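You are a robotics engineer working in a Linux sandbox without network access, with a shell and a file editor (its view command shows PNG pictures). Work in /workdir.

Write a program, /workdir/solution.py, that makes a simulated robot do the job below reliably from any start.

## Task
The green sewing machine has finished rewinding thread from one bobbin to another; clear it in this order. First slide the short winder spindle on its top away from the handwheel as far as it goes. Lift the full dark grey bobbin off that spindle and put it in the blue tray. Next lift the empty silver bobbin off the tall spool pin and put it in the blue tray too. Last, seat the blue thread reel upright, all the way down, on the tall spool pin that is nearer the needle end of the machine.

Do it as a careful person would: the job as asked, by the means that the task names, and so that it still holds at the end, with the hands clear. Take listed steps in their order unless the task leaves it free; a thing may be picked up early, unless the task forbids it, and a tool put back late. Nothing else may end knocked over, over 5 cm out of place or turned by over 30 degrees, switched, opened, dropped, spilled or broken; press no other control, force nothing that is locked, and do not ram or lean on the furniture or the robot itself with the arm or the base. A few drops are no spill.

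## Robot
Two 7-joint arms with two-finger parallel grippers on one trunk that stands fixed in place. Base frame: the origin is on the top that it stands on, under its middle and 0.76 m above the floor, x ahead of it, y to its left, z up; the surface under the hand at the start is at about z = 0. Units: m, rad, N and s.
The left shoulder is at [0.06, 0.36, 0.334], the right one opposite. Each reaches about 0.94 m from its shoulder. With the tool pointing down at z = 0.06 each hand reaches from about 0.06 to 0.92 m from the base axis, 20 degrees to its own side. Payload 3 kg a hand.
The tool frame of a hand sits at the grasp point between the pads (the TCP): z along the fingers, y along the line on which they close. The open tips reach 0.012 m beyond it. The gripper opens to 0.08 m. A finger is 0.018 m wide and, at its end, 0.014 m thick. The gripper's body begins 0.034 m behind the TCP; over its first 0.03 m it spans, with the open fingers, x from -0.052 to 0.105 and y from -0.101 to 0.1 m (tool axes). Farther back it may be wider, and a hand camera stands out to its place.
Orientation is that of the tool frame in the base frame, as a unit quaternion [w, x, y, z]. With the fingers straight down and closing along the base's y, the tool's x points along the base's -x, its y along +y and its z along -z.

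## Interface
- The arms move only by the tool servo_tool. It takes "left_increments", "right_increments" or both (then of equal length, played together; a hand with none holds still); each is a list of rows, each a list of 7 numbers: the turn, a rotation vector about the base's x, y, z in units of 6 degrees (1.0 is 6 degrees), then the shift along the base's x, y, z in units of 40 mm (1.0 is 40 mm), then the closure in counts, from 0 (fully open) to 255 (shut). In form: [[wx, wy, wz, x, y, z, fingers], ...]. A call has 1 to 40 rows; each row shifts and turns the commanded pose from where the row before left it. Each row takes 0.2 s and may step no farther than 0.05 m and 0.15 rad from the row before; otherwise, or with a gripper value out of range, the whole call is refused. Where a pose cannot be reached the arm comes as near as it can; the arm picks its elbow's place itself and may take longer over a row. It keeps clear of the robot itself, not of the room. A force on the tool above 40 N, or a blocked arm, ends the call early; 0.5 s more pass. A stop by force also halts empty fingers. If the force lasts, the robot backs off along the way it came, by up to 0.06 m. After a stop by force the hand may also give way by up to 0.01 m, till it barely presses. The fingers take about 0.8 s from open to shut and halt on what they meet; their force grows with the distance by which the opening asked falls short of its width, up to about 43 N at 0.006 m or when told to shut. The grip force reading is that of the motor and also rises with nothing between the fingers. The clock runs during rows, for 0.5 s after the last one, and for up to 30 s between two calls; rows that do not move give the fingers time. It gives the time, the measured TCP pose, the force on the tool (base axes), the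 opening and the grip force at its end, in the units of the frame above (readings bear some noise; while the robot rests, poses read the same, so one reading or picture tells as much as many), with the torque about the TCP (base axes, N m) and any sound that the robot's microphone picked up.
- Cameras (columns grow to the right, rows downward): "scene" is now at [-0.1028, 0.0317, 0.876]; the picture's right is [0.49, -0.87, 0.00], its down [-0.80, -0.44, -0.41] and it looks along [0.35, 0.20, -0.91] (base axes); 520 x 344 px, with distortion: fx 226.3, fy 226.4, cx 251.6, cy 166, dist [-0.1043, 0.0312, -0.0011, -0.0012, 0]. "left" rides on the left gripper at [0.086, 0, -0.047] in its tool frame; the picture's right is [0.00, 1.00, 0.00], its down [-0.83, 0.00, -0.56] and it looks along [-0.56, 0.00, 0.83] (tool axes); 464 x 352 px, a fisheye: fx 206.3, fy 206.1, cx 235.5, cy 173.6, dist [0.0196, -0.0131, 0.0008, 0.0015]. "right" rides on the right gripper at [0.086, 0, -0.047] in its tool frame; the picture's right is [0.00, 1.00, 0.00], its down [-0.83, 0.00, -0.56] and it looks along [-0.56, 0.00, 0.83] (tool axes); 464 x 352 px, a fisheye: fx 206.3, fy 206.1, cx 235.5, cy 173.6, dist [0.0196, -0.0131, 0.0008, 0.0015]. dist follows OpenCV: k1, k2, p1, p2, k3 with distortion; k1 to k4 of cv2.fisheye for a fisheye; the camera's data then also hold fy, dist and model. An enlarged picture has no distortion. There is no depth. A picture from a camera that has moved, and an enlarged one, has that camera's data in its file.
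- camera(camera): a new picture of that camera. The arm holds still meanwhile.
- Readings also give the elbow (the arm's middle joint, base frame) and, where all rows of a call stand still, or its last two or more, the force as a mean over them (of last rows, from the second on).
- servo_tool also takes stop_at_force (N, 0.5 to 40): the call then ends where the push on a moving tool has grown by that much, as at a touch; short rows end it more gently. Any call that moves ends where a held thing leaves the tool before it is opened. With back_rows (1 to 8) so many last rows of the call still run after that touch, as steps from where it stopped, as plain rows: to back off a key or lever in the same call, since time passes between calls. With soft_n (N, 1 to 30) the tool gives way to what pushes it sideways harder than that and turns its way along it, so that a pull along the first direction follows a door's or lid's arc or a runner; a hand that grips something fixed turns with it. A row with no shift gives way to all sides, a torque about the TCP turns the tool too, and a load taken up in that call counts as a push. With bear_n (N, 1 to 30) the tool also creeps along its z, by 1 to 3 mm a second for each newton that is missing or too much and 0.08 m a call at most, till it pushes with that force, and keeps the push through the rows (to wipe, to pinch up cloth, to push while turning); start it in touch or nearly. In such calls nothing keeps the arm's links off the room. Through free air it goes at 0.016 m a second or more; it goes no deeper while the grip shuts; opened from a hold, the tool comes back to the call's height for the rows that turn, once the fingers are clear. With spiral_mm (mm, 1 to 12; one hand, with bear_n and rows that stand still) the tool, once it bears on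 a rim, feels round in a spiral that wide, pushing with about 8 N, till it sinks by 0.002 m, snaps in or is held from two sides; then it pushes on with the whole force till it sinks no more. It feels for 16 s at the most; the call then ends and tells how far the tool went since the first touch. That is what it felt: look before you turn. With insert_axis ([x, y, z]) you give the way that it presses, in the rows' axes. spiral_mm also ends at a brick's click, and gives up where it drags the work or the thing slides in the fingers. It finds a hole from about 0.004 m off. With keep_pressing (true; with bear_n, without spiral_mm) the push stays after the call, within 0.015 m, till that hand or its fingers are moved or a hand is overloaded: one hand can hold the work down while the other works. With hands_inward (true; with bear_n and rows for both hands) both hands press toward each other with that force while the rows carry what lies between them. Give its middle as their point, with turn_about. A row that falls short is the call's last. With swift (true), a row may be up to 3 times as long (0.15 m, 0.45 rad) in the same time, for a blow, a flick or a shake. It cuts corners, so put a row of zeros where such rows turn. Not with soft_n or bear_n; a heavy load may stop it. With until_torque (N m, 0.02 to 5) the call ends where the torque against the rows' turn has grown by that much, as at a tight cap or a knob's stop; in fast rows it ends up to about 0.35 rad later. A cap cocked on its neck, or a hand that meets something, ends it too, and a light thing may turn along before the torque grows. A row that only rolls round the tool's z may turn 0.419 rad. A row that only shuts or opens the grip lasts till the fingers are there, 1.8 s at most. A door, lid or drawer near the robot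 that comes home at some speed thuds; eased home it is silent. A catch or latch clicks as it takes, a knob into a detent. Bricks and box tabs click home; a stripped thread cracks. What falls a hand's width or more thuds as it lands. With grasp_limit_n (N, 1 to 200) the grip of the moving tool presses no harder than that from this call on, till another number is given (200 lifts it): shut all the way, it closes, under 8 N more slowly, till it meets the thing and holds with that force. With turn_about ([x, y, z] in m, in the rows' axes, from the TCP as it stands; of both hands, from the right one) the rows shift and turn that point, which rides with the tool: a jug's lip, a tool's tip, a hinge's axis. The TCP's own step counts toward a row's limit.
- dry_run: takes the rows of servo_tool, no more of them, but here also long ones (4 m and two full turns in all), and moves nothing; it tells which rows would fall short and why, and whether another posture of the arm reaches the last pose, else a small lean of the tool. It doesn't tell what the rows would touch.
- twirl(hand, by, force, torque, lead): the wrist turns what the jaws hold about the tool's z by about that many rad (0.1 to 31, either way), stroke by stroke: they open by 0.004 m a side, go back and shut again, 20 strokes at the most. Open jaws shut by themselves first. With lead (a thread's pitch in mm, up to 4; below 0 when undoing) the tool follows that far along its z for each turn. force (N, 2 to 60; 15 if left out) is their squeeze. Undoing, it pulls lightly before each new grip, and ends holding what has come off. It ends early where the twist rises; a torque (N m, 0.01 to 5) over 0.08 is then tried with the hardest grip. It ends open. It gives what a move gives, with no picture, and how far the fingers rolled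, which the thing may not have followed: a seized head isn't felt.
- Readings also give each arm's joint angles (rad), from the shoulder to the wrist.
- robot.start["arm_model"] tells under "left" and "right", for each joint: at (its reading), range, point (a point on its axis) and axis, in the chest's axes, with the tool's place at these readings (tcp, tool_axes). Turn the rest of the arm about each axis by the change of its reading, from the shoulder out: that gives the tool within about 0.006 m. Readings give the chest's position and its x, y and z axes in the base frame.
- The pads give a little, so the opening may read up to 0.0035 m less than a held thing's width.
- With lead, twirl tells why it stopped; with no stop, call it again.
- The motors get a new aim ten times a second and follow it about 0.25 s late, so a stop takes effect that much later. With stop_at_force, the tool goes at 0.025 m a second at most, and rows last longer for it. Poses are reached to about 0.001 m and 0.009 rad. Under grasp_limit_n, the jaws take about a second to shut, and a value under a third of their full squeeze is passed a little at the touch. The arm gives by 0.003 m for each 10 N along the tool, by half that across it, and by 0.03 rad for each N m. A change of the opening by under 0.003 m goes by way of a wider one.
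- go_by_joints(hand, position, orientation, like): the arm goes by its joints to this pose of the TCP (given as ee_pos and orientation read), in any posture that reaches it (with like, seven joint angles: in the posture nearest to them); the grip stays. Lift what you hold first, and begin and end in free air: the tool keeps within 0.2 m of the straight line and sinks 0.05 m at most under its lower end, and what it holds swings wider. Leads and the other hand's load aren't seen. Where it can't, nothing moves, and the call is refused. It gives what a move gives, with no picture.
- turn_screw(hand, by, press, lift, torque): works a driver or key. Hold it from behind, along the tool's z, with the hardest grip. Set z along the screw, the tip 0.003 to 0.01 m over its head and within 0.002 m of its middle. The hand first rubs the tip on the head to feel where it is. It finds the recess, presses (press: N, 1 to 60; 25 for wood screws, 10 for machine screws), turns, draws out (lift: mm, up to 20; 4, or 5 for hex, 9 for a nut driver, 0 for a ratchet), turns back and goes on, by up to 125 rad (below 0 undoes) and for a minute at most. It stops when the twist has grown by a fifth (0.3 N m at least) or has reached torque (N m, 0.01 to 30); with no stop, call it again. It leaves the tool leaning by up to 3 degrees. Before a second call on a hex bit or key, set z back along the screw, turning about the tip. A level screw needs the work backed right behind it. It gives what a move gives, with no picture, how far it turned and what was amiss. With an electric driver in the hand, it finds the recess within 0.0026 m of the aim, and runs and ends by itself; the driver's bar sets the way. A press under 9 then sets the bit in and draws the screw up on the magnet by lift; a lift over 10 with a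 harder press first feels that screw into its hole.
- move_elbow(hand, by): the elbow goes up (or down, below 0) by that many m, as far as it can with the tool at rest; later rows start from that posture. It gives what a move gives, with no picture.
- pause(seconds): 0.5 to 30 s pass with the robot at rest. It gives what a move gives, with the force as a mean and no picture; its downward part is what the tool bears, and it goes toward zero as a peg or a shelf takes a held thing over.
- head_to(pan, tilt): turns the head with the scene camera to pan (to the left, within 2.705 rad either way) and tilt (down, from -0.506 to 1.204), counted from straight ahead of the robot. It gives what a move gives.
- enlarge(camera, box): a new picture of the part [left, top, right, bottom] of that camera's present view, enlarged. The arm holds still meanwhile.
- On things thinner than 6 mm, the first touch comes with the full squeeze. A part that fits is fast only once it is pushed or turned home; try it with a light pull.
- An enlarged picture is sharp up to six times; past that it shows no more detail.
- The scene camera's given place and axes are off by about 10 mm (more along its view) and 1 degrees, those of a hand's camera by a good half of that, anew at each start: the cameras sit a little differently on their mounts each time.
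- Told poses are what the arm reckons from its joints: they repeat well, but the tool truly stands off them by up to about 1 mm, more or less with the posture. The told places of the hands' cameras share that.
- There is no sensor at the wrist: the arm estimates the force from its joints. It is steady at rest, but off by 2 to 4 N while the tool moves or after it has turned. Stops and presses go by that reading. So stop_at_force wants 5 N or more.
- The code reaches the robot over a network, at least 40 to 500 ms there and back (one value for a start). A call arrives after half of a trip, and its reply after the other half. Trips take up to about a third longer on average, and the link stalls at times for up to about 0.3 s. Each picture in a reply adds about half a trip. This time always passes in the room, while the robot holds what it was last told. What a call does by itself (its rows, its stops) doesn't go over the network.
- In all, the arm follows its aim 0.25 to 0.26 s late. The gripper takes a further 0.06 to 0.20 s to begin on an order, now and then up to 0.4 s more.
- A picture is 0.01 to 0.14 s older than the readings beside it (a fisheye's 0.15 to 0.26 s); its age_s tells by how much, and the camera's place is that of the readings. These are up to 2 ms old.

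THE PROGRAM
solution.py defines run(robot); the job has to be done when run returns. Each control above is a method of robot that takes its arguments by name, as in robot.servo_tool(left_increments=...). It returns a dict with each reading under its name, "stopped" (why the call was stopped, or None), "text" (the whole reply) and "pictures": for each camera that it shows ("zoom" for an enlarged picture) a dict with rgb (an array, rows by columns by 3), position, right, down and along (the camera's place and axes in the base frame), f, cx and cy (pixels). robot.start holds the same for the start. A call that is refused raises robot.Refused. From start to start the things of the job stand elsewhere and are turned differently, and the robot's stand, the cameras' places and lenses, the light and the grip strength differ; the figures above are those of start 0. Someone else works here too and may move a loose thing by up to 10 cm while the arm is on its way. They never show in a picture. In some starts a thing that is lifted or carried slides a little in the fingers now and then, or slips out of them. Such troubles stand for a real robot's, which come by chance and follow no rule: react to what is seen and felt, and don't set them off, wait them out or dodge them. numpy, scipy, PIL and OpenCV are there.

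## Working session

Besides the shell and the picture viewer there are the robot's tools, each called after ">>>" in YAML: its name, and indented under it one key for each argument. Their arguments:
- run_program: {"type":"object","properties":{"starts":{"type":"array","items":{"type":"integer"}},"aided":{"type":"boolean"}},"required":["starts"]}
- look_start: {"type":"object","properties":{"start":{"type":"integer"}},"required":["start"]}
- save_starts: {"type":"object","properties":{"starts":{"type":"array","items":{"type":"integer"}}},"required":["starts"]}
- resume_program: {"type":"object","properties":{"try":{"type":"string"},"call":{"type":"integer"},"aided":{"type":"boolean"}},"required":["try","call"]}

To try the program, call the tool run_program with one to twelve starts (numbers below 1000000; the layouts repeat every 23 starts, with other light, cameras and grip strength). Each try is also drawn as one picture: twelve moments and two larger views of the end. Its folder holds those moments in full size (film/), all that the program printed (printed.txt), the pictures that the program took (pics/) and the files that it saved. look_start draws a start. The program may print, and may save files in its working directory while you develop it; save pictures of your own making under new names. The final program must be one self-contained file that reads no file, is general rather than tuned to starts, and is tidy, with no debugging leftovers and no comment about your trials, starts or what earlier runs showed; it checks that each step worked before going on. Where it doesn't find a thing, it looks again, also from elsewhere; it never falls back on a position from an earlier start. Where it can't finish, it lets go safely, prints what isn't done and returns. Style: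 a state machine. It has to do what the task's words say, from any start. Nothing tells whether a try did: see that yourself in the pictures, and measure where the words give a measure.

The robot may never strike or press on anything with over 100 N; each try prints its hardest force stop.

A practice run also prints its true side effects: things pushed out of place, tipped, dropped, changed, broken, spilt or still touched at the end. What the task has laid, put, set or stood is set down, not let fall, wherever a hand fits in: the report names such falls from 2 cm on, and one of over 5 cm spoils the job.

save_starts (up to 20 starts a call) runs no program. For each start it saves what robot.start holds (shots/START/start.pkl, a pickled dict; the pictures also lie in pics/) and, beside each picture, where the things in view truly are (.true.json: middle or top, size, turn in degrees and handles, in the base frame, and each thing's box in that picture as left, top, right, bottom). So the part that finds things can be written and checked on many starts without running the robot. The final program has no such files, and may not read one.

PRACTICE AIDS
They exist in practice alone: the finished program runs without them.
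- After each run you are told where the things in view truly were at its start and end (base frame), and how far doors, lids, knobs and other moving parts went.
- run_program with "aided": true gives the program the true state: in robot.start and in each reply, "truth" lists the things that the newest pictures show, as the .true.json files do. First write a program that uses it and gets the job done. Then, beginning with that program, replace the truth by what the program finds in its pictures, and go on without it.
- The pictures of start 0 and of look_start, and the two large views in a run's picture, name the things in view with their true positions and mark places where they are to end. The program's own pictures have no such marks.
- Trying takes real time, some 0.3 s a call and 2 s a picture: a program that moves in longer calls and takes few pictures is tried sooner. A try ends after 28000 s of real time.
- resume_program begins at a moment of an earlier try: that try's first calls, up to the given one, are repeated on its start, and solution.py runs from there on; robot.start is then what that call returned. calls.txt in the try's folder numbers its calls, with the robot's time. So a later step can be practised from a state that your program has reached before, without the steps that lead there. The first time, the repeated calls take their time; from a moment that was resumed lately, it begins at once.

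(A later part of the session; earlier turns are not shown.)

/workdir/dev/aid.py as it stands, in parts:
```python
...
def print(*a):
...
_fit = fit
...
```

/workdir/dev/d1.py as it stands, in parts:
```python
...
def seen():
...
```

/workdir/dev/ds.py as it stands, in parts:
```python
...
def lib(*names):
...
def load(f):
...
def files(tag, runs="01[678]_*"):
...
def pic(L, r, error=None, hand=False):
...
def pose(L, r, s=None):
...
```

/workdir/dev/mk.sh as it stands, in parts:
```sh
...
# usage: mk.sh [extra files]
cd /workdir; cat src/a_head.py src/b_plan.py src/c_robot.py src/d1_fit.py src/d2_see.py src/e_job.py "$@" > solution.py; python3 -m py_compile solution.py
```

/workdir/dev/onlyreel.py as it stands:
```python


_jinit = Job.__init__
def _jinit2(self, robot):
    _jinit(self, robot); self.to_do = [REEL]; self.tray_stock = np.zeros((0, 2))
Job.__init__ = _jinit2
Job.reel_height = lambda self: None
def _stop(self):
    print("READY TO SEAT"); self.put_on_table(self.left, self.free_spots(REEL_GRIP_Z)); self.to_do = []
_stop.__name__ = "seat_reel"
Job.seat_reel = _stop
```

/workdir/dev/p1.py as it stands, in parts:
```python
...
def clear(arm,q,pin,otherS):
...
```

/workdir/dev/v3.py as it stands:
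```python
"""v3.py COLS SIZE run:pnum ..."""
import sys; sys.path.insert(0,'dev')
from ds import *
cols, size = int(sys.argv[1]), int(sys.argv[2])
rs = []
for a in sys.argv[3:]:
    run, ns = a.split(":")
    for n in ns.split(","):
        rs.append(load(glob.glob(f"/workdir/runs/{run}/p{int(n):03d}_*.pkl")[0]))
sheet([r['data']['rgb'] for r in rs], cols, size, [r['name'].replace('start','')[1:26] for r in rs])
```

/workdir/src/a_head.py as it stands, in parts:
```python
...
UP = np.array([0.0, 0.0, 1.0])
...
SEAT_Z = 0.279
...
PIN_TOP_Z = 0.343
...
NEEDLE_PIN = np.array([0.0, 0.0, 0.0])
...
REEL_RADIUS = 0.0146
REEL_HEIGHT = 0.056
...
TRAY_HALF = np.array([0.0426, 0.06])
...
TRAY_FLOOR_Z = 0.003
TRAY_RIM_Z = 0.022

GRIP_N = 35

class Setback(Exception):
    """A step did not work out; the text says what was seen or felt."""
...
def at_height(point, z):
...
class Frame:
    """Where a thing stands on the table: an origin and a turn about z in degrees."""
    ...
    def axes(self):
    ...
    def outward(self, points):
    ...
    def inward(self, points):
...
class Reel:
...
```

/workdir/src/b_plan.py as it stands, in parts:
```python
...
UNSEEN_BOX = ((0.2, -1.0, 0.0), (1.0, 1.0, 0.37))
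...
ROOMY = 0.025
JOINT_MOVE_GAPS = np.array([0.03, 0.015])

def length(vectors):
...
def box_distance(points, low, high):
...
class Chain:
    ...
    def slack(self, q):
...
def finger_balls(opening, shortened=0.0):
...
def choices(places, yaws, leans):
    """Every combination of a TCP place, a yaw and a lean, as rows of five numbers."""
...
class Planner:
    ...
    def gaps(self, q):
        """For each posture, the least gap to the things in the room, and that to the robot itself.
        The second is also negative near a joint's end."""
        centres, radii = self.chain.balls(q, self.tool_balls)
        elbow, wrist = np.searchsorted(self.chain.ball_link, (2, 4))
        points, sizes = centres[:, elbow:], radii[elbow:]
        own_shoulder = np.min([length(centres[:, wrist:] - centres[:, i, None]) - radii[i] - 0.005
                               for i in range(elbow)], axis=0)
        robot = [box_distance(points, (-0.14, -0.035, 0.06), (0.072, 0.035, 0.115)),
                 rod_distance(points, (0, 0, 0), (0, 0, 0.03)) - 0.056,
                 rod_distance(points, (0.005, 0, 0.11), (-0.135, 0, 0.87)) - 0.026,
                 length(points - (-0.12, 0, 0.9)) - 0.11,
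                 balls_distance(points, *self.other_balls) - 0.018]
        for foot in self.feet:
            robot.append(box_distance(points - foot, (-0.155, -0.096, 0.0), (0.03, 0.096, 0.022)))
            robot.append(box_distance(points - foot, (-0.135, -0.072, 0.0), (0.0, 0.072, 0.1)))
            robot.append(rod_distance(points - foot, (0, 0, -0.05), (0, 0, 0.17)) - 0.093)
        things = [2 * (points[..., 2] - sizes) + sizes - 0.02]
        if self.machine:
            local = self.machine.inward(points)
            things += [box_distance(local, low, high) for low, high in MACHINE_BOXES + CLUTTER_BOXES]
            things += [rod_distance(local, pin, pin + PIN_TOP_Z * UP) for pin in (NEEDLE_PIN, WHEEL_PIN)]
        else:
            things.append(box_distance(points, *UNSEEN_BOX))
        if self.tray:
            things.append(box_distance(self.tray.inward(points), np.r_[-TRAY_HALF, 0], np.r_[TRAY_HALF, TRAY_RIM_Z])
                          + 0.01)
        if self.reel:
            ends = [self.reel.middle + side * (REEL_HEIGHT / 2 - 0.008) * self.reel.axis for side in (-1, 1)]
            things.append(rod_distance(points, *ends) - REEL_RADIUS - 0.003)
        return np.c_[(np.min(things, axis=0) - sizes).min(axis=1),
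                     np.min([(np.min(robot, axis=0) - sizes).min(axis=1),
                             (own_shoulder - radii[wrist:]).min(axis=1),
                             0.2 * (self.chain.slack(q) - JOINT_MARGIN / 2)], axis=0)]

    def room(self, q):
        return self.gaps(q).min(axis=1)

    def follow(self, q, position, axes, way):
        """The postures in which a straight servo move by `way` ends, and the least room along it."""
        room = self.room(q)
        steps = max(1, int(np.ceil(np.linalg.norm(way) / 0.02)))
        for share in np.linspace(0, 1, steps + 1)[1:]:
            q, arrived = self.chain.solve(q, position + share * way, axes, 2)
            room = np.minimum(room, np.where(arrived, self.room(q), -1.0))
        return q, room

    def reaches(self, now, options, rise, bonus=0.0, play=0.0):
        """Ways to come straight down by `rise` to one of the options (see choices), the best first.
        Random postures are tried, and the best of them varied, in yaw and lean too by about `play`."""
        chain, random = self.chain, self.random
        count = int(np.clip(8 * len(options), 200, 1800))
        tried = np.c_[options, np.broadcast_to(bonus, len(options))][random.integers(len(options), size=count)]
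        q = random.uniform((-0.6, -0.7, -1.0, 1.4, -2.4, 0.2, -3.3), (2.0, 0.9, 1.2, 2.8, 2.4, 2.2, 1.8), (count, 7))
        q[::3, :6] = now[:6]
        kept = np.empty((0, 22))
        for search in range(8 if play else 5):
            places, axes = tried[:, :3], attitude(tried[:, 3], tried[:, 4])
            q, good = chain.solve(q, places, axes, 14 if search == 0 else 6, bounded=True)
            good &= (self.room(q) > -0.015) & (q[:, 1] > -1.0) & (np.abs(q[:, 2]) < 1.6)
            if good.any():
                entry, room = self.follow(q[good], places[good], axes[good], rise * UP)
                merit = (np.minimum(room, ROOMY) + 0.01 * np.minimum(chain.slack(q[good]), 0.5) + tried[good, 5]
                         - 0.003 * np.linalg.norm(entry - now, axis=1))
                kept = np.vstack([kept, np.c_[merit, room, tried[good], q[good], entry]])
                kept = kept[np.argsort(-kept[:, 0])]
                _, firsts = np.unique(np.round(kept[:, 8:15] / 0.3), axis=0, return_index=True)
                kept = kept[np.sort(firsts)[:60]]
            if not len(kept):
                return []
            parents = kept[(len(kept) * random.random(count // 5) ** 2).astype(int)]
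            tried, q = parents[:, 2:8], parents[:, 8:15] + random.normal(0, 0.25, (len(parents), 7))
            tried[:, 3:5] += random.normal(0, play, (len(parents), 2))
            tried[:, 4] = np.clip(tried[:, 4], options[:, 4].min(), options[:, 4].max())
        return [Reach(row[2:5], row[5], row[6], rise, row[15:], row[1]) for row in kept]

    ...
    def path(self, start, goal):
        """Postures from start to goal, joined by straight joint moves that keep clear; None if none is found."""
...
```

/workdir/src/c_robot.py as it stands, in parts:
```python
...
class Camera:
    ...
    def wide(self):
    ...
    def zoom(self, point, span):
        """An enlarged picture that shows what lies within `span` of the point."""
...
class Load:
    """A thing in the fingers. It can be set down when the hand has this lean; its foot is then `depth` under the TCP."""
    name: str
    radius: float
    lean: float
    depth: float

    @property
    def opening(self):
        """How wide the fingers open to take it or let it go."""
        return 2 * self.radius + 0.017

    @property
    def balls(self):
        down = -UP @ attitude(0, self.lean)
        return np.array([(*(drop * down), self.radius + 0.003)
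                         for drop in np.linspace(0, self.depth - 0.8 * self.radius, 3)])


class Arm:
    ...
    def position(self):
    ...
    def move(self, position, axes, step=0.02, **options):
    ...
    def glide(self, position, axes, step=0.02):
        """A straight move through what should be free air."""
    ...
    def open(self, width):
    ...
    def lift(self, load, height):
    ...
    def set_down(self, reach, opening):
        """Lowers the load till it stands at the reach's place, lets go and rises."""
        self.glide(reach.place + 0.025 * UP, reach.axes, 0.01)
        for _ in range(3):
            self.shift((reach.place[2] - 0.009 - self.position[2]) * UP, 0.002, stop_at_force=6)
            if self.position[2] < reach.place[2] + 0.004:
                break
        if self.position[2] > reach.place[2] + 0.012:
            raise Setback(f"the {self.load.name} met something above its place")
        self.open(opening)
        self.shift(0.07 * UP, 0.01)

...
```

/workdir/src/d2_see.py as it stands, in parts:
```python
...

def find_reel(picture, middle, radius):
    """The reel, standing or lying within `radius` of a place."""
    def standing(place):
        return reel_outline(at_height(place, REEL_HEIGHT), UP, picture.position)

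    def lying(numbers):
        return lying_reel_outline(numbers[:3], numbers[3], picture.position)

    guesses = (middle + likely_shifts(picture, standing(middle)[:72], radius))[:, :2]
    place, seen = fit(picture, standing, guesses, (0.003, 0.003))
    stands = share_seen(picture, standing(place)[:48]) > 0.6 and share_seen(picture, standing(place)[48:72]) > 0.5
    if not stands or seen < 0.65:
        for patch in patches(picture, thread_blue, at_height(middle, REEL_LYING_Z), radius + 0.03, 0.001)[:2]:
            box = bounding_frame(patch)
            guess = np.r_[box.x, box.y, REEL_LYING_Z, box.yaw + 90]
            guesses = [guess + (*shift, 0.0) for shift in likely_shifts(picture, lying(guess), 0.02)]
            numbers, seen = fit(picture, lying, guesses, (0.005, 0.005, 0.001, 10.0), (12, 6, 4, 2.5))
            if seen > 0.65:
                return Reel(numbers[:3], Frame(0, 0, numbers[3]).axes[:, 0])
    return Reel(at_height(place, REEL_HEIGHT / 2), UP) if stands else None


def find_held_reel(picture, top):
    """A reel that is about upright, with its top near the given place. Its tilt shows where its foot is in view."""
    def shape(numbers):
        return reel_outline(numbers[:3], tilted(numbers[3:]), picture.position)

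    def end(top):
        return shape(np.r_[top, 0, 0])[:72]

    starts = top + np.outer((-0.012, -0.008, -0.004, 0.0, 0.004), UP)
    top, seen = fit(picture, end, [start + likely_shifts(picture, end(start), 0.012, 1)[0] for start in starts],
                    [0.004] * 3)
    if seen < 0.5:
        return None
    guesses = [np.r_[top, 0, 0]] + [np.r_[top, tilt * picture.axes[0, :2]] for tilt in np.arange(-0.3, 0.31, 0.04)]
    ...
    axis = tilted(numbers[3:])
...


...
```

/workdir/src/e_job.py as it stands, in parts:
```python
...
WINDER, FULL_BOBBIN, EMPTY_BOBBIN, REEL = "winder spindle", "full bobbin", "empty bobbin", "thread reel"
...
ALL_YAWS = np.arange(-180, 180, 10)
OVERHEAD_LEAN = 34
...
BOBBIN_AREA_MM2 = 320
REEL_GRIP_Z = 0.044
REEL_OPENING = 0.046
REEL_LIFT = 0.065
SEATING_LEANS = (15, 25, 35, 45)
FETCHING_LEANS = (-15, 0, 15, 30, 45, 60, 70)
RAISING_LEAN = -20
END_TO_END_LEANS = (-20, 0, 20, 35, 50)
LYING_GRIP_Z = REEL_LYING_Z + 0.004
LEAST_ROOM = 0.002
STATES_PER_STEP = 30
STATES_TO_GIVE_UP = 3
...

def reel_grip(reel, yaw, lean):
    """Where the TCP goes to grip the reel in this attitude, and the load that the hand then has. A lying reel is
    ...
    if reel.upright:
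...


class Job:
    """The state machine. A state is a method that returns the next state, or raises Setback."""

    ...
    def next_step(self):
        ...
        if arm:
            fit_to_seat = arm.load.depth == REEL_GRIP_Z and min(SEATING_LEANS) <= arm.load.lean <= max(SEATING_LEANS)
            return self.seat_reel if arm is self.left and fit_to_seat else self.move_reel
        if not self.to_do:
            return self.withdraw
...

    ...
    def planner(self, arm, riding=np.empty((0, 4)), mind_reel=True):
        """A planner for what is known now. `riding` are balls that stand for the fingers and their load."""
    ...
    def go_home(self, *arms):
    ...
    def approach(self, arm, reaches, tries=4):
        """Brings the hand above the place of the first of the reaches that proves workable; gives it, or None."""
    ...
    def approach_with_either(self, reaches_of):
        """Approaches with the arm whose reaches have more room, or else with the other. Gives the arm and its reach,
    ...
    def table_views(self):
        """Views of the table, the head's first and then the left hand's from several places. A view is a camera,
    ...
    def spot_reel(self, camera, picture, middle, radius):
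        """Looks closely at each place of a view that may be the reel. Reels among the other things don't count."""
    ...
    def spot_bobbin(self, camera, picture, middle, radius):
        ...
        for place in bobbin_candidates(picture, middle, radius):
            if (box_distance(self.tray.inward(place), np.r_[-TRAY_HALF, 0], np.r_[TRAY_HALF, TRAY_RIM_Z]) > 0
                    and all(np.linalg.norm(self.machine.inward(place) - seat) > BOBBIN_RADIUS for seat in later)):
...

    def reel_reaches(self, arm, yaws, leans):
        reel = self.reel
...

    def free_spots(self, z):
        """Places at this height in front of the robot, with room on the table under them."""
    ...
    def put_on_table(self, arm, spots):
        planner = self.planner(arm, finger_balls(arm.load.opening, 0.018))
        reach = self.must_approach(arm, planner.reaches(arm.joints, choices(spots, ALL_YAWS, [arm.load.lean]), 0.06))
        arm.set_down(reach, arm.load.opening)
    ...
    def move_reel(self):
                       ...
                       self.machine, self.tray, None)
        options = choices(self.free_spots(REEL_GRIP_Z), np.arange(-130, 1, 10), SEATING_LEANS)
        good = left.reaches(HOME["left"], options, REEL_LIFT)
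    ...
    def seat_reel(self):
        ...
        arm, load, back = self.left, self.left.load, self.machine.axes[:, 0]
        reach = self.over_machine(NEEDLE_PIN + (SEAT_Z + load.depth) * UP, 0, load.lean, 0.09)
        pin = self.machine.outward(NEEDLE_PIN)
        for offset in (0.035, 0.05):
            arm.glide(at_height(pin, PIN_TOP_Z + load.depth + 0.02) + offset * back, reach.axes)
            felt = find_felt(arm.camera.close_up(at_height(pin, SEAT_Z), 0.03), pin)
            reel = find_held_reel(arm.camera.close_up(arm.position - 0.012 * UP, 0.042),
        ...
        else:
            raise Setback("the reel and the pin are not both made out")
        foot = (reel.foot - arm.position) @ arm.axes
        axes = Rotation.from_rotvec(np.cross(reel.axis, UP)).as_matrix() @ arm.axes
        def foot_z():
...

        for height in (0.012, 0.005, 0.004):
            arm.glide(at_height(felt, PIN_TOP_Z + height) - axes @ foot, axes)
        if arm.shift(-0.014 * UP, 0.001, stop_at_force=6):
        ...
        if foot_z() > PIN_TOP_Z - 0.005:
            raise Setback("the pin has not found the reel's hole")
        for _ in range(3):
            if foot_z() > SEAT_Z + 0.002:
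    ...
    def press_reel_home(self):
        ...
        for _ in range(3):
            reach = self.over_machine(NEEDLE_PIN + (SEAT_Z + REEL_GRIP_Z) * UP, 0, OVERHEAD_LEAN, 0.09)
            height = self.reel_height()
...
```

```bash
cd /workdir && for s in 13 22; do echo "=== $s"; grep -v "find_deck\|find_machine\|mount_err\|find_bobbin\|tray_contents\|find_tray\|height_on_pin" runs/031_start$s/log.txt | sed -n '/INJECT/,$p' | cut -c1-135 | awk '!/approach left \[0\.[34][0-9]* +0\.[23][0-9]* +0\.4[46]/' | grep -v "find_reel -> None\|regroup\|survey w" | head -52; done
```

```text
=== 13
## INJECT thread reel
## take_reel: the thread reel is no longer between the fingers
    p31 find_reel -> [0.0353 0.0714 0.0132] [-0.996  0.091  0.   ] [0.39, 1.0] 0.8s
[200.8] call 132 take_reel w0.01/0.08
    p33 find_reel -> [0.0353 0.0714 0.0133] [-0.996  0.092  0.   ] [0.44, 1.0] 0.7s
  [211.3] approach left None
  [212.6] approach right None
    REFUSED go_by_joints was refused: it found no way there; nothing moved [-0.3   0.39  1.35  2.85 -1.86  0.65  1.15]
    REFUSED go_by_joints was refused: it found no way there; nothing moved [-0.3   0.39  1.35  2.85 -1.86  0.65  1.15]
    REFUSED go_by_joints was refused: it found no way there; nothing moved [-0.3   0.39  1.35  2.85 -1.86  0.65  1.15]
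    REFUSED go_by_joints was refused: it found no way there; nothing moved [-0.21  0.44  1.4   2.93 -2.2   0.31  1.62]
    REFUSED go_by_joints was refused: it found no way there; nothing moved [-0.21  0.44  1.4   2.93 -2.2   0.31  1.62]
  [233.5] approach left [0.0353 0.0714 0.0175] yaw 265 lean -20.0 room 0.003 [-0.21  0.44  1.4   2.93 -2.2   0.31  1.62]
    p34 find_reel -> [0.0386 0.0731 0.0134] [-0.992  0.13   0.   ] [0.29, 0.97] 0.8s
    p35 find_reel -> [0.0386 0.0735 0.0137] [-0.995  0.1    0.   ] [0.27, 0.95] 0.8s
[247.2] call 160 move_reel w0.0561/0.08
    REFUSED go_by_joints was refused: it found no way there; nothing moved [-0.17  0.25  1.27  2.9  -2.07  0.45  0.29]
    REFUSED go_by_joints was refused: it found no way there; nothing moved [-0.17  0.25  1.27  2.9  -2.07  0.45  0.29]
    REFUSED go_by_joints was refused: it found no way there; nothing moved [-0.17  0.25  1.27  2.9  -2.07  0.45  0.29]
    REFUSED go_by_joints was refused: it found no way there; nothing moved [-0.17  0.25  1.27  2.9  -2.07  0.45  0.29]
    REFUSED go_by_joints was refused: it found no way there; nothing moved [-0.17  0.25  1.27  2.9  -2.07  0.45  0.29]
    REFUSED go_by_joints was refused: it found no way there; nothing moved [-0.17  0.25  1.27  2.9  -2.07  0.45  0.29]
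  [270.7] approach left [ 0.32   -0.02    0.0175] yaw 160 lean -20.0 room 0.019 [-0.17  0.71  1.04  2.28 -0.57  0.89 -2.19]
    servo_tool t 276.2 at [0.3202, -0.0205, 0.0174] F [-0.4, -0.5, -0.1] w 0.0559 stopped touch {}
[279.8] call 180 take_reel w0.0729/0.08
    p37 find_reel -> [ 0.3207 -0.02    0.0131] [0.331 0.944 0.   ] [0.46, 1.0] 0.7s
  [304.2] approach right [ 0.3154 -0.0351  0.0175] yaw 71 lean -20.0 room 0.008 [-0.29  0.45  0.86  2.59 -1.79  0.1   1.02]
    p39 find_reel -> [ 0.3192 -0.0208  0.0147] [0.352 0.936 0.   ] [0.41, 0.95] 0.9s
    p40 find_reel -> [ 0.3185 -0.0215  0.0143] [0.342 0.94  0.   ] [0.24, 0.83] 1.0s
[320.9] call 204 move_reel w0.0729/0.0264
  [332.8] approach right [0.32  0.    0.044] yaw -50 lean 70.0 room 0.003 [-0.74  1.14  1.15  2.51  0.23  0.57  1.01]
    servo_tool t 338.0 at [0.3203, -0.0001, 0.0457] F [-0.7, 0.3, 1.1] w 0.0264 stopped touch {}
[341.6] call 212 take_reel w0.0729/0.0464
    p42 find_reel -> [0.318  0.0035 0.028 ] [0. 0. 1.] [0.93] 0.3s
  [363.1] approach left [0.318  0.0035 0.044 ] yaw -50 lean 30.84547706193816 room 0.029 [-0.1   0.69  1.06  2.16 -0.53  1.27  0.48]
    p43 find_reel -> [0.3168 0.0022 0.028 ] [0. 0. 1.] [0.92] 0.5s
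    p44 find_reel -> [0.317  0.0024 0.028 ] [0. 0. 1.] [0.86] 0.4s
[375.2] call 231 seat_reel w0.026/0.0464
  [382.1] approach left [0.3902 0.3494 0.323 ] yaw -1 lean 30.84547706193816 room 0.018 [-0.31 -0.37  0.29  2.19  0.07  1.84 -0.08]
    p45 find_felt -> [0.391  0.3511 0.279 ] [1.0] 0.2s
    p46 find_held_reel -> None [0.46] 1.1s
    p47 find_felt -> [0.3908 0.3508 0.279 ] [1.0] 0.1s
    p48 find_held_reel -> None [0.49] 1.1s
## seat_reel: the reel and the pin are not both made out
    go_by_joints t 396.2 at [0.5268, 0.4873, 0.4555] F [1.4, -0.3, 0.6] w 0.0 stopped stopped (left hand): the held thing left the tool
    joints off [-0.95 -0.5   0.81  2.03  0.2   2.05 -0.27] [-0.39  0.38  0.22 -0.25 -0.17 -0.35  0.1 ]
## survey: the thread reel is no longer between the fingers
[411.2] call 265 take_reel w0.01/0.0464
  [431.2] approach left [0.24 0.12 0.42] yaw -30 lean 34.0 room 0.108 [-0.34 -0.76  0.86  2.22  0.42  2.07 -0.23]
  [441.3] approach left [0.46 0.   0.42] yaw 0 lean 34.0 room 0.162 [0.04 0.3  0.67 1.51 0.2  1.84 0.73]
    p73 find_reel -> [0.5151 0.2028 0.0119] [-0.027  1.     0.   ] [0.33, 0.97] 1.2s
  [448.4] approach left None
=== 22
## INJECT thread reel
## take_reel: the thread reel is no longer between the fingers
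    p35 find_reel -> [0.1586 0.1514 0.013 ] [-0.099  0.995  0.   ] [0.27, 1.0] 0.7s
[206.2] call 139 take_reel w0.0099/0.0801
    p37 find_reel -> [0.1586 0.1515 0.013 ] [-0.101  0.995  0.   ] [0.29, 1.0] 0.8s
  [227.6] approach right [0.1602 0.1355 0.0175] yaw 96 lean -20.0 room 0.015 [ 0.69  0.44  0.46  2.44 -1.09  0.    0.51]
    p39 find_reel -> [0.1575 0.1491 0.014 ] [-0.111  0.994  0.   ] [0.26, 0.94] 0.9s
    p40 find_reel -> [0.158  0.1468 0.0151] [-0.11   0.994  0.   ] [0.44, 0.8] 1.0s
[243.7] call 161 move_reel w0.0099/0.0264
  [253.6] approach right [ 0.34  -0.02   0.044] yaw 130 lean 70.0 room 0.003 [ 0.99  0.56  0.27  2.15 -1.02  1.57 -0.32]
    servo_tool t 258.3 at [0.3397, -0.0204, 0.0507] F [-3.0, -0.6, 0.9] w 0.0261 stopped touch {}
    servo_tool t 259.5 at [0.3397, -0.0203, 0.0507] F [2.1, -0.3, -1.6] w 0.0261 stopped touch {}
    servo_tool t 260.6 at [0.3396, -0.0201, 0.0507] F [-0.5, 0.3, 1.6] w 0.0261 stopped touch {}
[264.4] call 172 take_reel w0.0099/0.0462
    p42 find_reel -> [ 0.3414 -0.022   0.028 ] [0. 0. 1.] [0.96] 0.4s
  [282.7] approach left [ 0.3414 -0.022   0.044 ] yaw -56 lean 26.576824674649686 room 0.039 [-0.06  0.74  1.06  2.09 -0.64  1.28  0.43
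    p43 find_reel -> [ 0.3401 -0.0203  0.028 ] [0. 0. 1.] [0.96] 0.6s
    p44 find_reel -> [ 0.3403 -0.0204  0.028 ] [0. 0. 1.] [0.9] 0.4s
[295.0] call 191 seat_reel w0.0273/0.0462
    go_by_joints t 297.6 at [0.485, 0.1133, 0.3109] F [0.1, -0.7, -0.4] w 0.0 stopped None {'heard': 'thud'}
## seat_reel: the thread reel is no longer between the fingers
    p49 find_reel -> [ 0.4182 -0.0302  0.0143] [0.608 0.794 0.   ] [0.42, 0.98] 0.8s
[315.8] call 207 take_reel w0.0099/0.0462
    p51 find_reel -> [ 0.4183 -0.0302  0.0142] [0.608 0.794 0.   ] [0.42, 0.98] 0.8s
  [333.1] approach right [ 0.4281 -0.0175  0.0175] yaw 233 lean -20.0 room 0.011 [-0.01  0.63  0.79  2.09 -0.57  1.05 -2.9 ]
## take_reel: the reel is no longer where it was
    p63 find_reel -> [ 0.4182 -0.0302  0.0143] [0.609 0.793 0.   ] [0.38, 1.0] 0.8s
[360.8] call 236 take_reel w0.0099/0.0462
    p65 find_reel -> [ 0.4183 -0.0302  0.0142] [0.606 0.796 0.   ] [0.38, 1.0] 0.7s
  [379.4] approach left [ 0.428  -0.0174  0.0175] yaw 233 lean -20.0 room 0.011 [ 0.56  0.4   0.19  2.28  0.59  0.51 -2.01]
## take_reel: the reel is no longer where it was
    p77 find_reel -> [ 0.4182 -0.0302  0.0143] [0.608 0.794 0.   ] [0.38, 0.98] 0.7s
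[405.9] call 267 take_reel w0.0459/0.0462
    p79 find_reel -> [ 0.4181 -0.0301  0.0143] [0.608 0.794 0.   ] [0.37, 0.98] 0.7s
  [423.5] approach right [ 0.4278 -0.0174  0.0175] yaw 233 lean -20.0 room 0.011 [-0.02  0.63  0.81  2.09 -0.58  1.05 -2.89]
    p80 find_reel -> [ 0.4129 -0.0339  0.0161] [0.556 0.831 0.   ] [0.34, 0.66] 1.0s
## take_reel: the reel is no longer where it was
    p86 find_reel -> [ 0.4182 -0.0303  0.0143] [0.61  0.792 0.   ] [0.42, 1.0] 0.7s
[450.8] call 293 take_reel w0.0459/0.0462
    p88 find_reel -> [ 0.4181 -0.0301  0.0142] [0.607 0.795 0.   ] [0.38, 1.0] 0.7s
  [468.0] approach right [ 0.4278 -0.0174  0.0175] yaw 233 lean -20.0 room 0.011 [-0.02  0.63  0.8   2.09 -0.58  1.05 -2.89]
    p92 find_reel -> [ 0.414  -0.0331  0.0171] [0.551 0.835 0.   ] [0.2, 0.67] 0.9s
## take_reel: the reel is no longer where it was
    p98 find_reel -> [ 0.418  -0.0301  0.0143] [0.608 0.794 0.   ] [0.37, 0.98] 1.0s
[497.1] call 321 give_up w0.0459/0.0462
[497.1] call 321 withdraw w0.0459/0.0462
## not done: seat the thread reel on its spool pin
```

```bash
cd /workdir && python3 - <<'EOF'
import sys; sys.path.insert(0,'dev')
from ds import *
for run,ns in (("031_start13",(44,45,46,48)),("031_start15",(45,))):
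    for n in ns:
        r=load(glob.glob(f"runs/{run}/p{n:03d}_*.pkl")[0]); q=r["readings"]
        print(run,n,q["t"],q["left_ee_pos"],q["left_gripper_width"],q["left_grasp_force"],{k:r["truth"]["thread reel"].get(k) for k in("centre","tilt","yaw")})
EOF
python3 dev/v3.py 4 330 031_start13:44,46 031_start15:45 031_start22:80
```

```text
031_start13 44 366.5 [0.3168, 0.0021, 0.0794] 0.0459 0.1 {'centre': [0.317, 0.004, 0.028], 'tilt': 180, 'yaw': -117.0}
031_start13 45 383.4 [0.4257, 0.3488, 0.4063] 0.0256 22.7 {'centre': [0.418, 0.35, 0.366], 'tilt': 171, 'yaw': -68.0}
031_start13 46 383.4 [0.4257, 0.3488, 0.4063] 0.0256 22.7 {'centre': [0.418, 0.35, 0.366], 'tilt': 171, 'yaw': -68.0}
031_start13 48 386.4 [0.4398, 0.349, 0.4077] 0.0256 23.3 {'centre': [0.433, 0.35, 0.368], 'tilt': 171, 'yaw': -68.0}
031_start15 45 368.3 [0.424, 0.3501, 0.4068] 0.0278 26.4 {'centre': [0.423, 0.35, 0.391], 'tilt': 0, 'yaw': -102.0}
```

View /workdir/view/m.png

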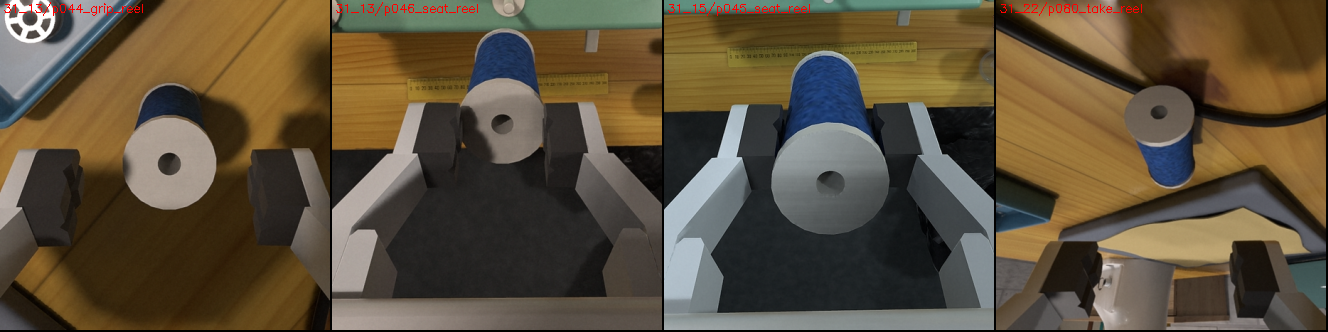

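```bash
cd /workdir && python3 - <<'EOF'
def edit(p, pairs):
    s=open(p).read()
    for a,b in pairs:
        assert s.count(a)==1,(p,s.count(a),a)
        s=s.replace(a,b)
    open(p,'w').write(s)
edit('src/b_plan.py',[
('JOINT_MOVE_GAPS = np.array([0.03, 0.015])','JOINT_MOVE_GAPS = np.array([0.03, 0.03, 0.015])'),
('''        """For each posture, the least gap to the things in the room, and that to the robot itself.
        The second is also negative near a joint's end."""''','''        """For each posture, the room left by the table, by the things on it, and by the robot itself.
        The last is also negative near a joint's end."""'''),
('''        things = [2 * (points[..., 2] - sizes) + sizes - 0.02]
        if self.machine:
            local = self.machine.inward(points)
            things += [box_distance''','''        if self.machine:
            local = self.machine.inward(points)
            things = [box_distance'''),
('            things.append(box_distance(points, *UNSEEN_BOX))','            things = [box_distance(points, *UNSEEN_BOX)]'),
('''            things.append(box_distance(self.tray.inward(points), np.r_[-TRAY_HALF, 0], np.r_[TRAY_HALF, TRAY_RIM_Z])
                          + 0.01)
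''','''            things.append(box_distance(self.tray.inward(points), *TRAY_BOX))
'''),
('''        return np.c_[(np.min(things, axis=0) - sizes).min(axis=1),
''','''        return np.c_[2 * (points[..., 2] - sizes).min(axis=1) - 0.02,
                     (np.min(things, axis=0) - sizes).min(axis=1),
'''),
('''    def room(self, q):
        return self.gaps(q).min(axis=1)

''',''),
('''        """The postures in which a straight servo move by `way` ends, and the least room along it."""
        room = self.room(q)
''','''        """The postures in which a straight servo move by `way` ends, and the least gaps along it."""
        gaps = self.gaps(q)
'''),
('''            room = np.minimum(room, np.where(arrived, self.room(q), -1.0))
        return q, room
''','''            gaps = np.minimum(gaps, np.where(arrived[:, None], self.gaps(q), -1.0))
        return q, gaps
'''),
('good &= (self.room(q) > -0.015)','good &= (self.gaps(q).min(axis=1) > -0.015)'),
('''                entry, room = self.follow(q[good], places[good], axes[good], rise * UP)
                merit = (np.minimum(room, ROOMY) + 0.01 * np.minimum(chain.slack(q[good]), 0.5) + tried[good, 5]
                         - 0.003 * np.linalg.norm(entry - now, axis=1))
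''','''                entry, gaps = self.follow(q[good], places[good], axes[good], rise * UP)
                room = gaps.min(axis=1)
                merit = (np.minimum(room, ROOMY) + 0.5 * np.minimum(gaps[:, 1], ROOMY) + tried[good, 5]
                         + 0.01 * np.minimum(chain.slack(q[good]), 0.5) - 0.003 * length(entry - now))
'''),
])
edit('src/a_head.py',[('TRAY_RIM_Z = 0.022\n','TRAY_RIM_Z = 0.022\nTRAY_BOX = np.r_[-TRAY_HALF, 0.0], np.r_[TRAY_HALF, TRAY_RIM_Z]\n')])
edit('src/c_robot.py',[
('''    """A thing in the fingers. It can be set down when the hand has this lean; its foot is then `depth` under the TCP."""
    name: str
    radius: float
    lean: float
    depth: float
''','''    """A thing in the fingers. It can be set down when the hand has this lean; its foot is then `depth` under the TCP,
    or up to `slack` lower if it has slid. `doubtful` marks a grip that has proved a poor one."""
    name: str
    radius: float
    lean: float
    depth: float
    slack: float = 0.012
    doubtful: bool = False
'''),
('np.linspace(0, self.depth - 0.8 * self.radius, 3)])','np.linspace(0, self.depth + self.slack / 2 - self.radius, 3)])'),
('''        self.glide(reach.place + 0.025 * UP, reach.axes, 0.01)
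''','''        self.glide(reach.place + (self.load.slack + 0.013) * UP, reach.axes, 0.01)
'''),
('reach.place[2] + 0.012:','reach.place[2] + self.load.slack:'),
])
edit('src/d2_see.py',[
('''def find_reel(picture, middle, radius):
    """The reel, standing or lying within `radius` of a place."""
''','''def find_reel(picture, middle, radius, expect_lying=False):
    """The reel, standing or lying within `radius` of a place. Of one that is expected to lie, less has to fit."""
'''),
('''            if seen > 0.65:
                return Reel(numbers''','''            if seen > (0.5 if expect_lying else 0.7):
                return Reel(numbers'''),
('''    """A reel that is about upright, with its top near the given place. Its tilt shows where its foot is in view."""''',
 '''    """A reel that is about upright, with its top at the given place or slid down from it."""'''),
('np.outer((-0.012, -0.008, -0.004, 0.0, 0.004), UP)','np.outer(np.arange(-0.036, 0.005, 0.004), UP)'),
])
s=open('src/e_job.py').read()
a=s.index('def reel_grip('); b=s.index('class Job:')
s=s[:a]+'''def reel_grip(reel, z, yaw, lean):
    """Where the TCP goes to grip the reel at this height and in this attitude, and the load that the hand then has.
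    A lying reel is gripped near one end, to be raised by a quarter turn, or end to end, to be laid down elsewhere."""
    def standing(lean, depth):
        return Load(REEL, REEL_RADIUS, lean, depth, slack=REEL_HEIGHT - depth + 0.014)

    middle, ahead = at_height(reel.middle, z), Frame(0, 0, yaw).axes[:, 0]
    if reel.upright:
        return middle, standing(lean, z)
    if abs(ahead @ reel.axis) > 0.7:
        return middle + (REEL_HEIGHT / 2 - HIGH_GRIP_Z) * ahead, standing(lean + 90, HIGH_GRIP_Z)
    return middle, Load(REEL, REEL_HEIGHT / 2, lean, z)


'''+s[b:]
a=s.index('    def reel_reaches(self'); b=s.index('    def free_spots(self')
s=s[:a]+'''    def reel_reaches(self, arm, heights, yaws, leans):
        """Ways to grip the reel; of the heights, the first is preferred."""
        reel = self.reel
        options = np.array([(*reel_grip(reel, z, yaw, lean)[0], yaw, lean)
                            for z in heights for yaw in yaws for lean in leans])
        fingers = finger_balls(reel_grip(reel, *options[0, 2:])[1].opening, 0.005 if reel.upright else 0.018)
        return self.planner(arm, fingers, mind_reel=False).reaches(
            arm.joints, options, REEL_LIFT, 0.008 * (options[:, 2] == heights[0]), play=4 if reel.upright else 0)

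    def approach_reel(self):
        """Prefers the grip that leads soonest to seating the reel, unless it is cramped. Gives an arm and its reach."""
        if self.reel.upright:
            reaches = self.reel_reaches(self.left, (DEEP_GRIP_Z, HIGH_GRIP_Z), ALL_YAWS, SEATING_LEANS)
            if reaches and reaches[0].room > 0.01:
                self.go_home(self.right)
                if reach := self.approach(self.left, reaches, 2):
                    return self.left, reach
            grips = [((DEEP_GRIP_Z, HIGH_GRIP_Z), ALL_YAWS, FETCHING_LEANS)]
        else:
            yaws = np.degrees(np.arctan2(self.reel.axis[1], self.reel.axis[0])) + np.array([0, 180])
            grips = [([LYING_GRIP_Z], yaws, [RAISING_LEAN]), ([LYING_GRIP_Z], yaws + 90, END_TO_END_LEANS)]
        for grip in grips:
            if found := self.approach_with_either(lambda arm: self.reel_reaches(arm, *grip)):
                return found
        raise Setback("no clear way to the reel")

    def look_at_reel(self, arm, radius):
        """The reel as the hand sees it, if it is within `radius` of where it was."""
        was = self.reel
        picture = arm.camera.zoom(was.middle + 0.01 * UP, radius + 0.04)
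        return find_reel(picture, was.middle, radius, expect_lying=not was.upright)

    def take_reel(self):
        self.go_home(self.right, self.left)
        self.reel = next((reel for view in self.table_views() if (reel := self.spot_reel(*view))), None)
        if not self.reel:
            raise Setback("the reel is not to be seen")
        for _ in range(4):
            arm, reach = self.approach_reel()
            was, grip = self.reel, (reach.place[2], reach.yaw, reach.lean)
            arm.open(reel_grip(was, *grip)[1].opening)
            self.reel = self.look_at_reel(arm, 0.028) or self.spot_reel(arm.camera, arm.camera.wide(), was.middle, 0.15)
            if not self.reel:
                raise Setback("the reel is no longer where it was")
            if length(self.reel.middle - was.middle) < 0.008 and abs(self.reel.axis @ was.axis) > 0.99:
                return self.grip_reel(arm, grip, reach.axes)
        raise Setback("the reel does not stay in its place")

    def grip_reel(self, arm, grip, axes):
        """From above the reel, takes a closer look, grips it and lifts it."""
        above = (REEL_HEIGHT + 0.023 - grip[0] if self.reel.upright else 0.04) * UP
        arm.glide(reel_grip(self.reel, *grip)[0] + above, axes)
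        reel = self.look_at_reel(arm, 0.01)
        if not reel or reel.upright != self.reel.upright:
            raise Setback("the reel is no longer where it was")
        self.reel = reel
        place, load = reel_grip(reel, *grip)
        arm.glide(place + above, axes)
        if arm.move(place, axes, 0.005, stop_at_force=8) and arm.position[2] > place[2] + 0.004:
            raise Setback("the fingers met something above the reel")
        if not arm.grip(load.radius):
            raise Setback("the fingers have not closed on the reel")
        self.reel = None
        arm.lift(load, REEL_LIFT)
        return self.next_step

'''+s[b:]
open('src/e_job.py','w').write(s)
edit('src/e_job.py',[
('REEL_GRIP_Z = 0.044\n','DEEP_GRIP_Z = 0.034\nHIGH_GRIP_Z = 0.044\n'),
('REEL_LIFT = 0.065','REEL_LIFT = 0.07'),
('STATES_PER_STEP = 30','STATES_PER_STEP = 48'),
('''            fit_to_seat = arm.load.depth == REEL_GRIP_Z and min(SEATING_LEANS) <= arm.load.lean <= max(SEATING_LEANS)
            return self.seat_reel if arm is self.left and fit_to_seat else self.move_reel
''','''            return self.seat_reel if arm is self.left and fit_for_seating(arm.load) else self.move_reel
'''),
('class Job:','''def fit_for_seating(load):
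    return load.radius == REEL_RADIUS and min(SEATING_LEANS) <= load.lean <= max(SEATING_LEANS) and not load.doubtful


class Job:'''),
('box_distance(self.tray.inward(place), np.r_[-TRAY_HALF, 0], np.r_[TRAY_HALF, TRAY_RIM_Z]) > 0','box_distance(self.tray.inward(place), *TRAY_BOX) > 0'),
('self.free_spots(REEL_GRIP_Z)','self.free_spots(DEEP_GRIP_Z)'),
('choices(spots, ALL_YAWS, [arm.load.lean]), 0.06))','choices(spots, ALL_YAWS, [arm.load.lean]), 0.07))'),
('''0, load.lean, 0.09)
        pin = self.machine.outward(NEEDLE_PIN)
        for offset in (0.035, 0.05):
            arm.glide(at_height(pin, PIN_TOP_Z + load.depth + 0.02) + offset * back, reach.axes)
''','''0, load.lean, 0.11)
        pin = self.machine.outward(NEEDLE_PIN)
        arm.glide(arm.position + 0.035 * back, reach.axes)
        for offset in (0.035, 0.05):
            arm.glide(at_height(pin, PIN_TOP_Z + load.depth + 0.02) + offset * back, reach.axes)
'''),
('''            raise Setback("the reel and the pin are not both made out")
''','''            load.doubtful = not reel
            raise Setback("the reel and the pin are not both made out")
'''),
('''        for height in (0.012, 0.005, 0.004):
''','''        if foot_z() < PIN_TOP_Z + 0.012:
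            arm.glide(arm.position + (PIN_TOP_Z + 0.012 - foot_z()) * UP, arm.axes)
        for height in (0.012, 0.005, 0.004):
'''),
('''            raise Setback("the pin has not found the reel's hole")
''','''            load.doubtful = True
            raise Setback("the pin has not found the reel's hole")
'''),
('(SEAT_Z + REEL_GRIP_Z) * UP, 0, OVERHEAD_LEAN','(SEAT_Z + HIGH_GRIP_Z) * UP, 0, OVERHEAD_LEAN'),
])
EOF
sed -i 's/REEL_GRIP_Z/HIGH_GRIP_Z/' dev/onlyreel.py; grep -n "REEL_GRIP_Z\|\.room(" src/*.py; sed -n '/def seat_reel/,/def reel_height/p' src/e_job.py
cat > dev/t_held.py <<'EOF'
import sys, time; sys.path.insert(0,'dev')
from ds import *
L = lib(); seen=[]; _fit=L.fit
def fit(*a,**k):
    r=_fit(*a,**k); seen.append(round(float(r[1]),2)); return r
L.fit=fit
for f in files("seat_reel", sys.argv[1])[1::2]:
    r=load(f); p=pic(L,r); pos,_=pose(L,r,"left"); seen.clear(); t=r["truth"].get("thread reel")
    reel=L.find_held_reel(p,pos+float(sys.argv[2])*L.UP)
    print(r["name"][:18], seen, reel and (np.round((reel.middle-pos)*1000,1), round(np.degrees(np.arccos(reel.axis[2])),1)), t and (np.round((np.array(t["centre"])-pos)*1000,1), t.get("tilt")))
EOF
OPENBLAS_NUM_THREADS=1 python3 dev/t_held.py '031_*' 0.012
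```

```text
    def seat_reel(self):
        """Sees the reel's foot and the pin in one pose, brings the one over the other and feels the reel down."""
        arm, load, back = self.left, self.left.load, self.machine.axes[:, 0]
        reach = self.over_machine(NEEDLE_PIN + (SEAT_Z + load.depth) * UP, 0, load.lean, 0.11)
        pin = self.machine.outward(NEEDLE_PIN)
        arm.glide(arm.position + 0.035 * back, reach.axes)
        for offset in (0.035, 0.05):
            arm.glide(at_height(pin, PIN_TOP_Z + load.depth + 0.02) + offset * back, reach.axes)
            felt = find_felt(arm.camera.close_up(at_height(pin, SEAT_Z), 0.03), pin)
            reel = find_held_reel(arm.camera.close_up(arm.position - 0.012 * UP, 0.042),
                                  arm.position + (REEL_HEIGHT - load.depth) * UP)
            if reel and felt is not None:
                break
        else:
            load.doubtful = not reel
            raise Setback("the reel and the pin are not both made out")
        foot = (reel.foot - arm.position) @ arm.axes
        axes = Rotation.from_rotvec(np.cross(reel.axis, UP)).as_matrix() @ arm.axes

        def foot_z():
            return (arm.position + arm.axes @ foot)[2]

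        if foot_z() < PIN_TOP_Z + 0.012:
            arm.glide(arm.position + (PIN_TOP_Z + 0.012 - foot_z()) * UP, arm.axes)
        for height in (0.012, 0.005, 0.004):
            arm.glide(at_height(felt, PIN_TOP_Z + height) - axes @ foot, axes)
        if arm.shift(-0.014 * UP, 0.001, stop_at_force=6):
            arm.servo([np.zeros(6)] * 3, bear_n=6, spiral_mm=4, insert_axis=[0, 0, -1])
        if foot_z() > PIN_TOP_Z - 0.005:
            load.doubtful = True
            raise Setback("the pin has not found the reel's hole")
        for _ in range(3):
            if foot_z() > SEAT_Z + 0.002:
                arm.shift((SEAT_Z - 0.006 - foot_z()) * UP, 0.003, stop_at_force=8)
        arm.open(REEL_OPENING)
        arm.shift(0.08 * UP, 0.01)
        return self.press_reel_home

    def reel_height(self):
031_start12/p042_s [0.99, 1.0] (array([ -0.1,  -0.5, -16.2]), np.float64(0.4)) (array([ -0.2,  -0.2, -16. ]), 1)
031_start13/p046_s [0.74, 0.91] (array([ -6.4,   0.4, -40.3]), np.float64(8.8)) (array([ -7.7,   1.2, -40.3]), 171)
031_start13/p048_s [0.71, 0.93] (array([ -6.6,  -0.1, -40.4]), np.float64(8.9)) (array([ -6.8,   1. , -39.7]), 171)
031_start15/p045_s [0.94, 0.97] (array([ -0.1,  -0. , -16.9]), np.float64(0.7)) (array([ -1. ,  -0.1, -15.8]), 0)
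031_start6/p043_se [0.97, 0.98] (array([  1. ,  -0.4, -17. ]), np.float64(0.4)) (array([  0.1,  -0.3, -16.5]), 179)
031_start7/p043_se [0.89, 0.93] (array([  1.2,  -0.1, -16.1]), np.float64(0.5)) (array([  1.2,   0.2, -16.1]), 0)
```

```bash
cd /workdir; ls; ls dev src; wc -l src/*; cat dev/mk.sh
```

```text
__pycache__
dev
pics
runs
shots
solution.py
src
start0
view
dev:
_lib.py
aid.py
c1.py
c2.pkl
c2.py
c3.py
c4.py
c5.py
c6.py
c7.py
c8.py
c9.py
cover.py
d1.py
drop1.py
drop2.py
drop3.py
ds.py
e1.py
e2.py
e3.py
e4.py
e5.py
emu.py
errors.pkl
errors2.pkl
harm.pkl
kin.py
layouts.json
lg.py
lib.py
meas.py
mk.sh
mont.py
o0
o1
off.py
onlyreel.py
p1.out
p1.py
p2.py
p3.py
probe.py
probe2.py
probe3.py
probe_rec.pkl
short.py
sph.py
spot.py
src_v1
src_v2
src_v3
stub.py
t1.py
t2.py
t3.py
t4.py
t5.py
t6.py
t7.py
t8.py
t_harm.py
t_harm2.py
t_held.py
t_lying.py
t_lying2.py
t_lying3.py
t_moved.py
t_plan.py
t_speed.py
t_spots.py
t_stray.py
t_tray.py
t_tray2.py
t_tray3.py
truth.py
v1.py
v2.py
v3.py
v4.py
v5.py

src:
a_head.py
b_plan.py
c_robot.py
d1_fit.py
d2_see.py
e_job.py
  116 src/a_head.py
  294 src/b_plan.py
  266 src/c_robot.py
  148 src/d1_fit.py
  231 src/d2_see.py
  601 src/e_job.py
 1656 total
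#!/bin/bash
# usage: mk.sh [extra files]
cd /workdir; cat src/a_head.py src/b_plan.py src/c_robot.py src/d1_fit.py src/d2_see.py src/e_job.py "$@" > solution.py; python3 -m py_compile solution.py
```

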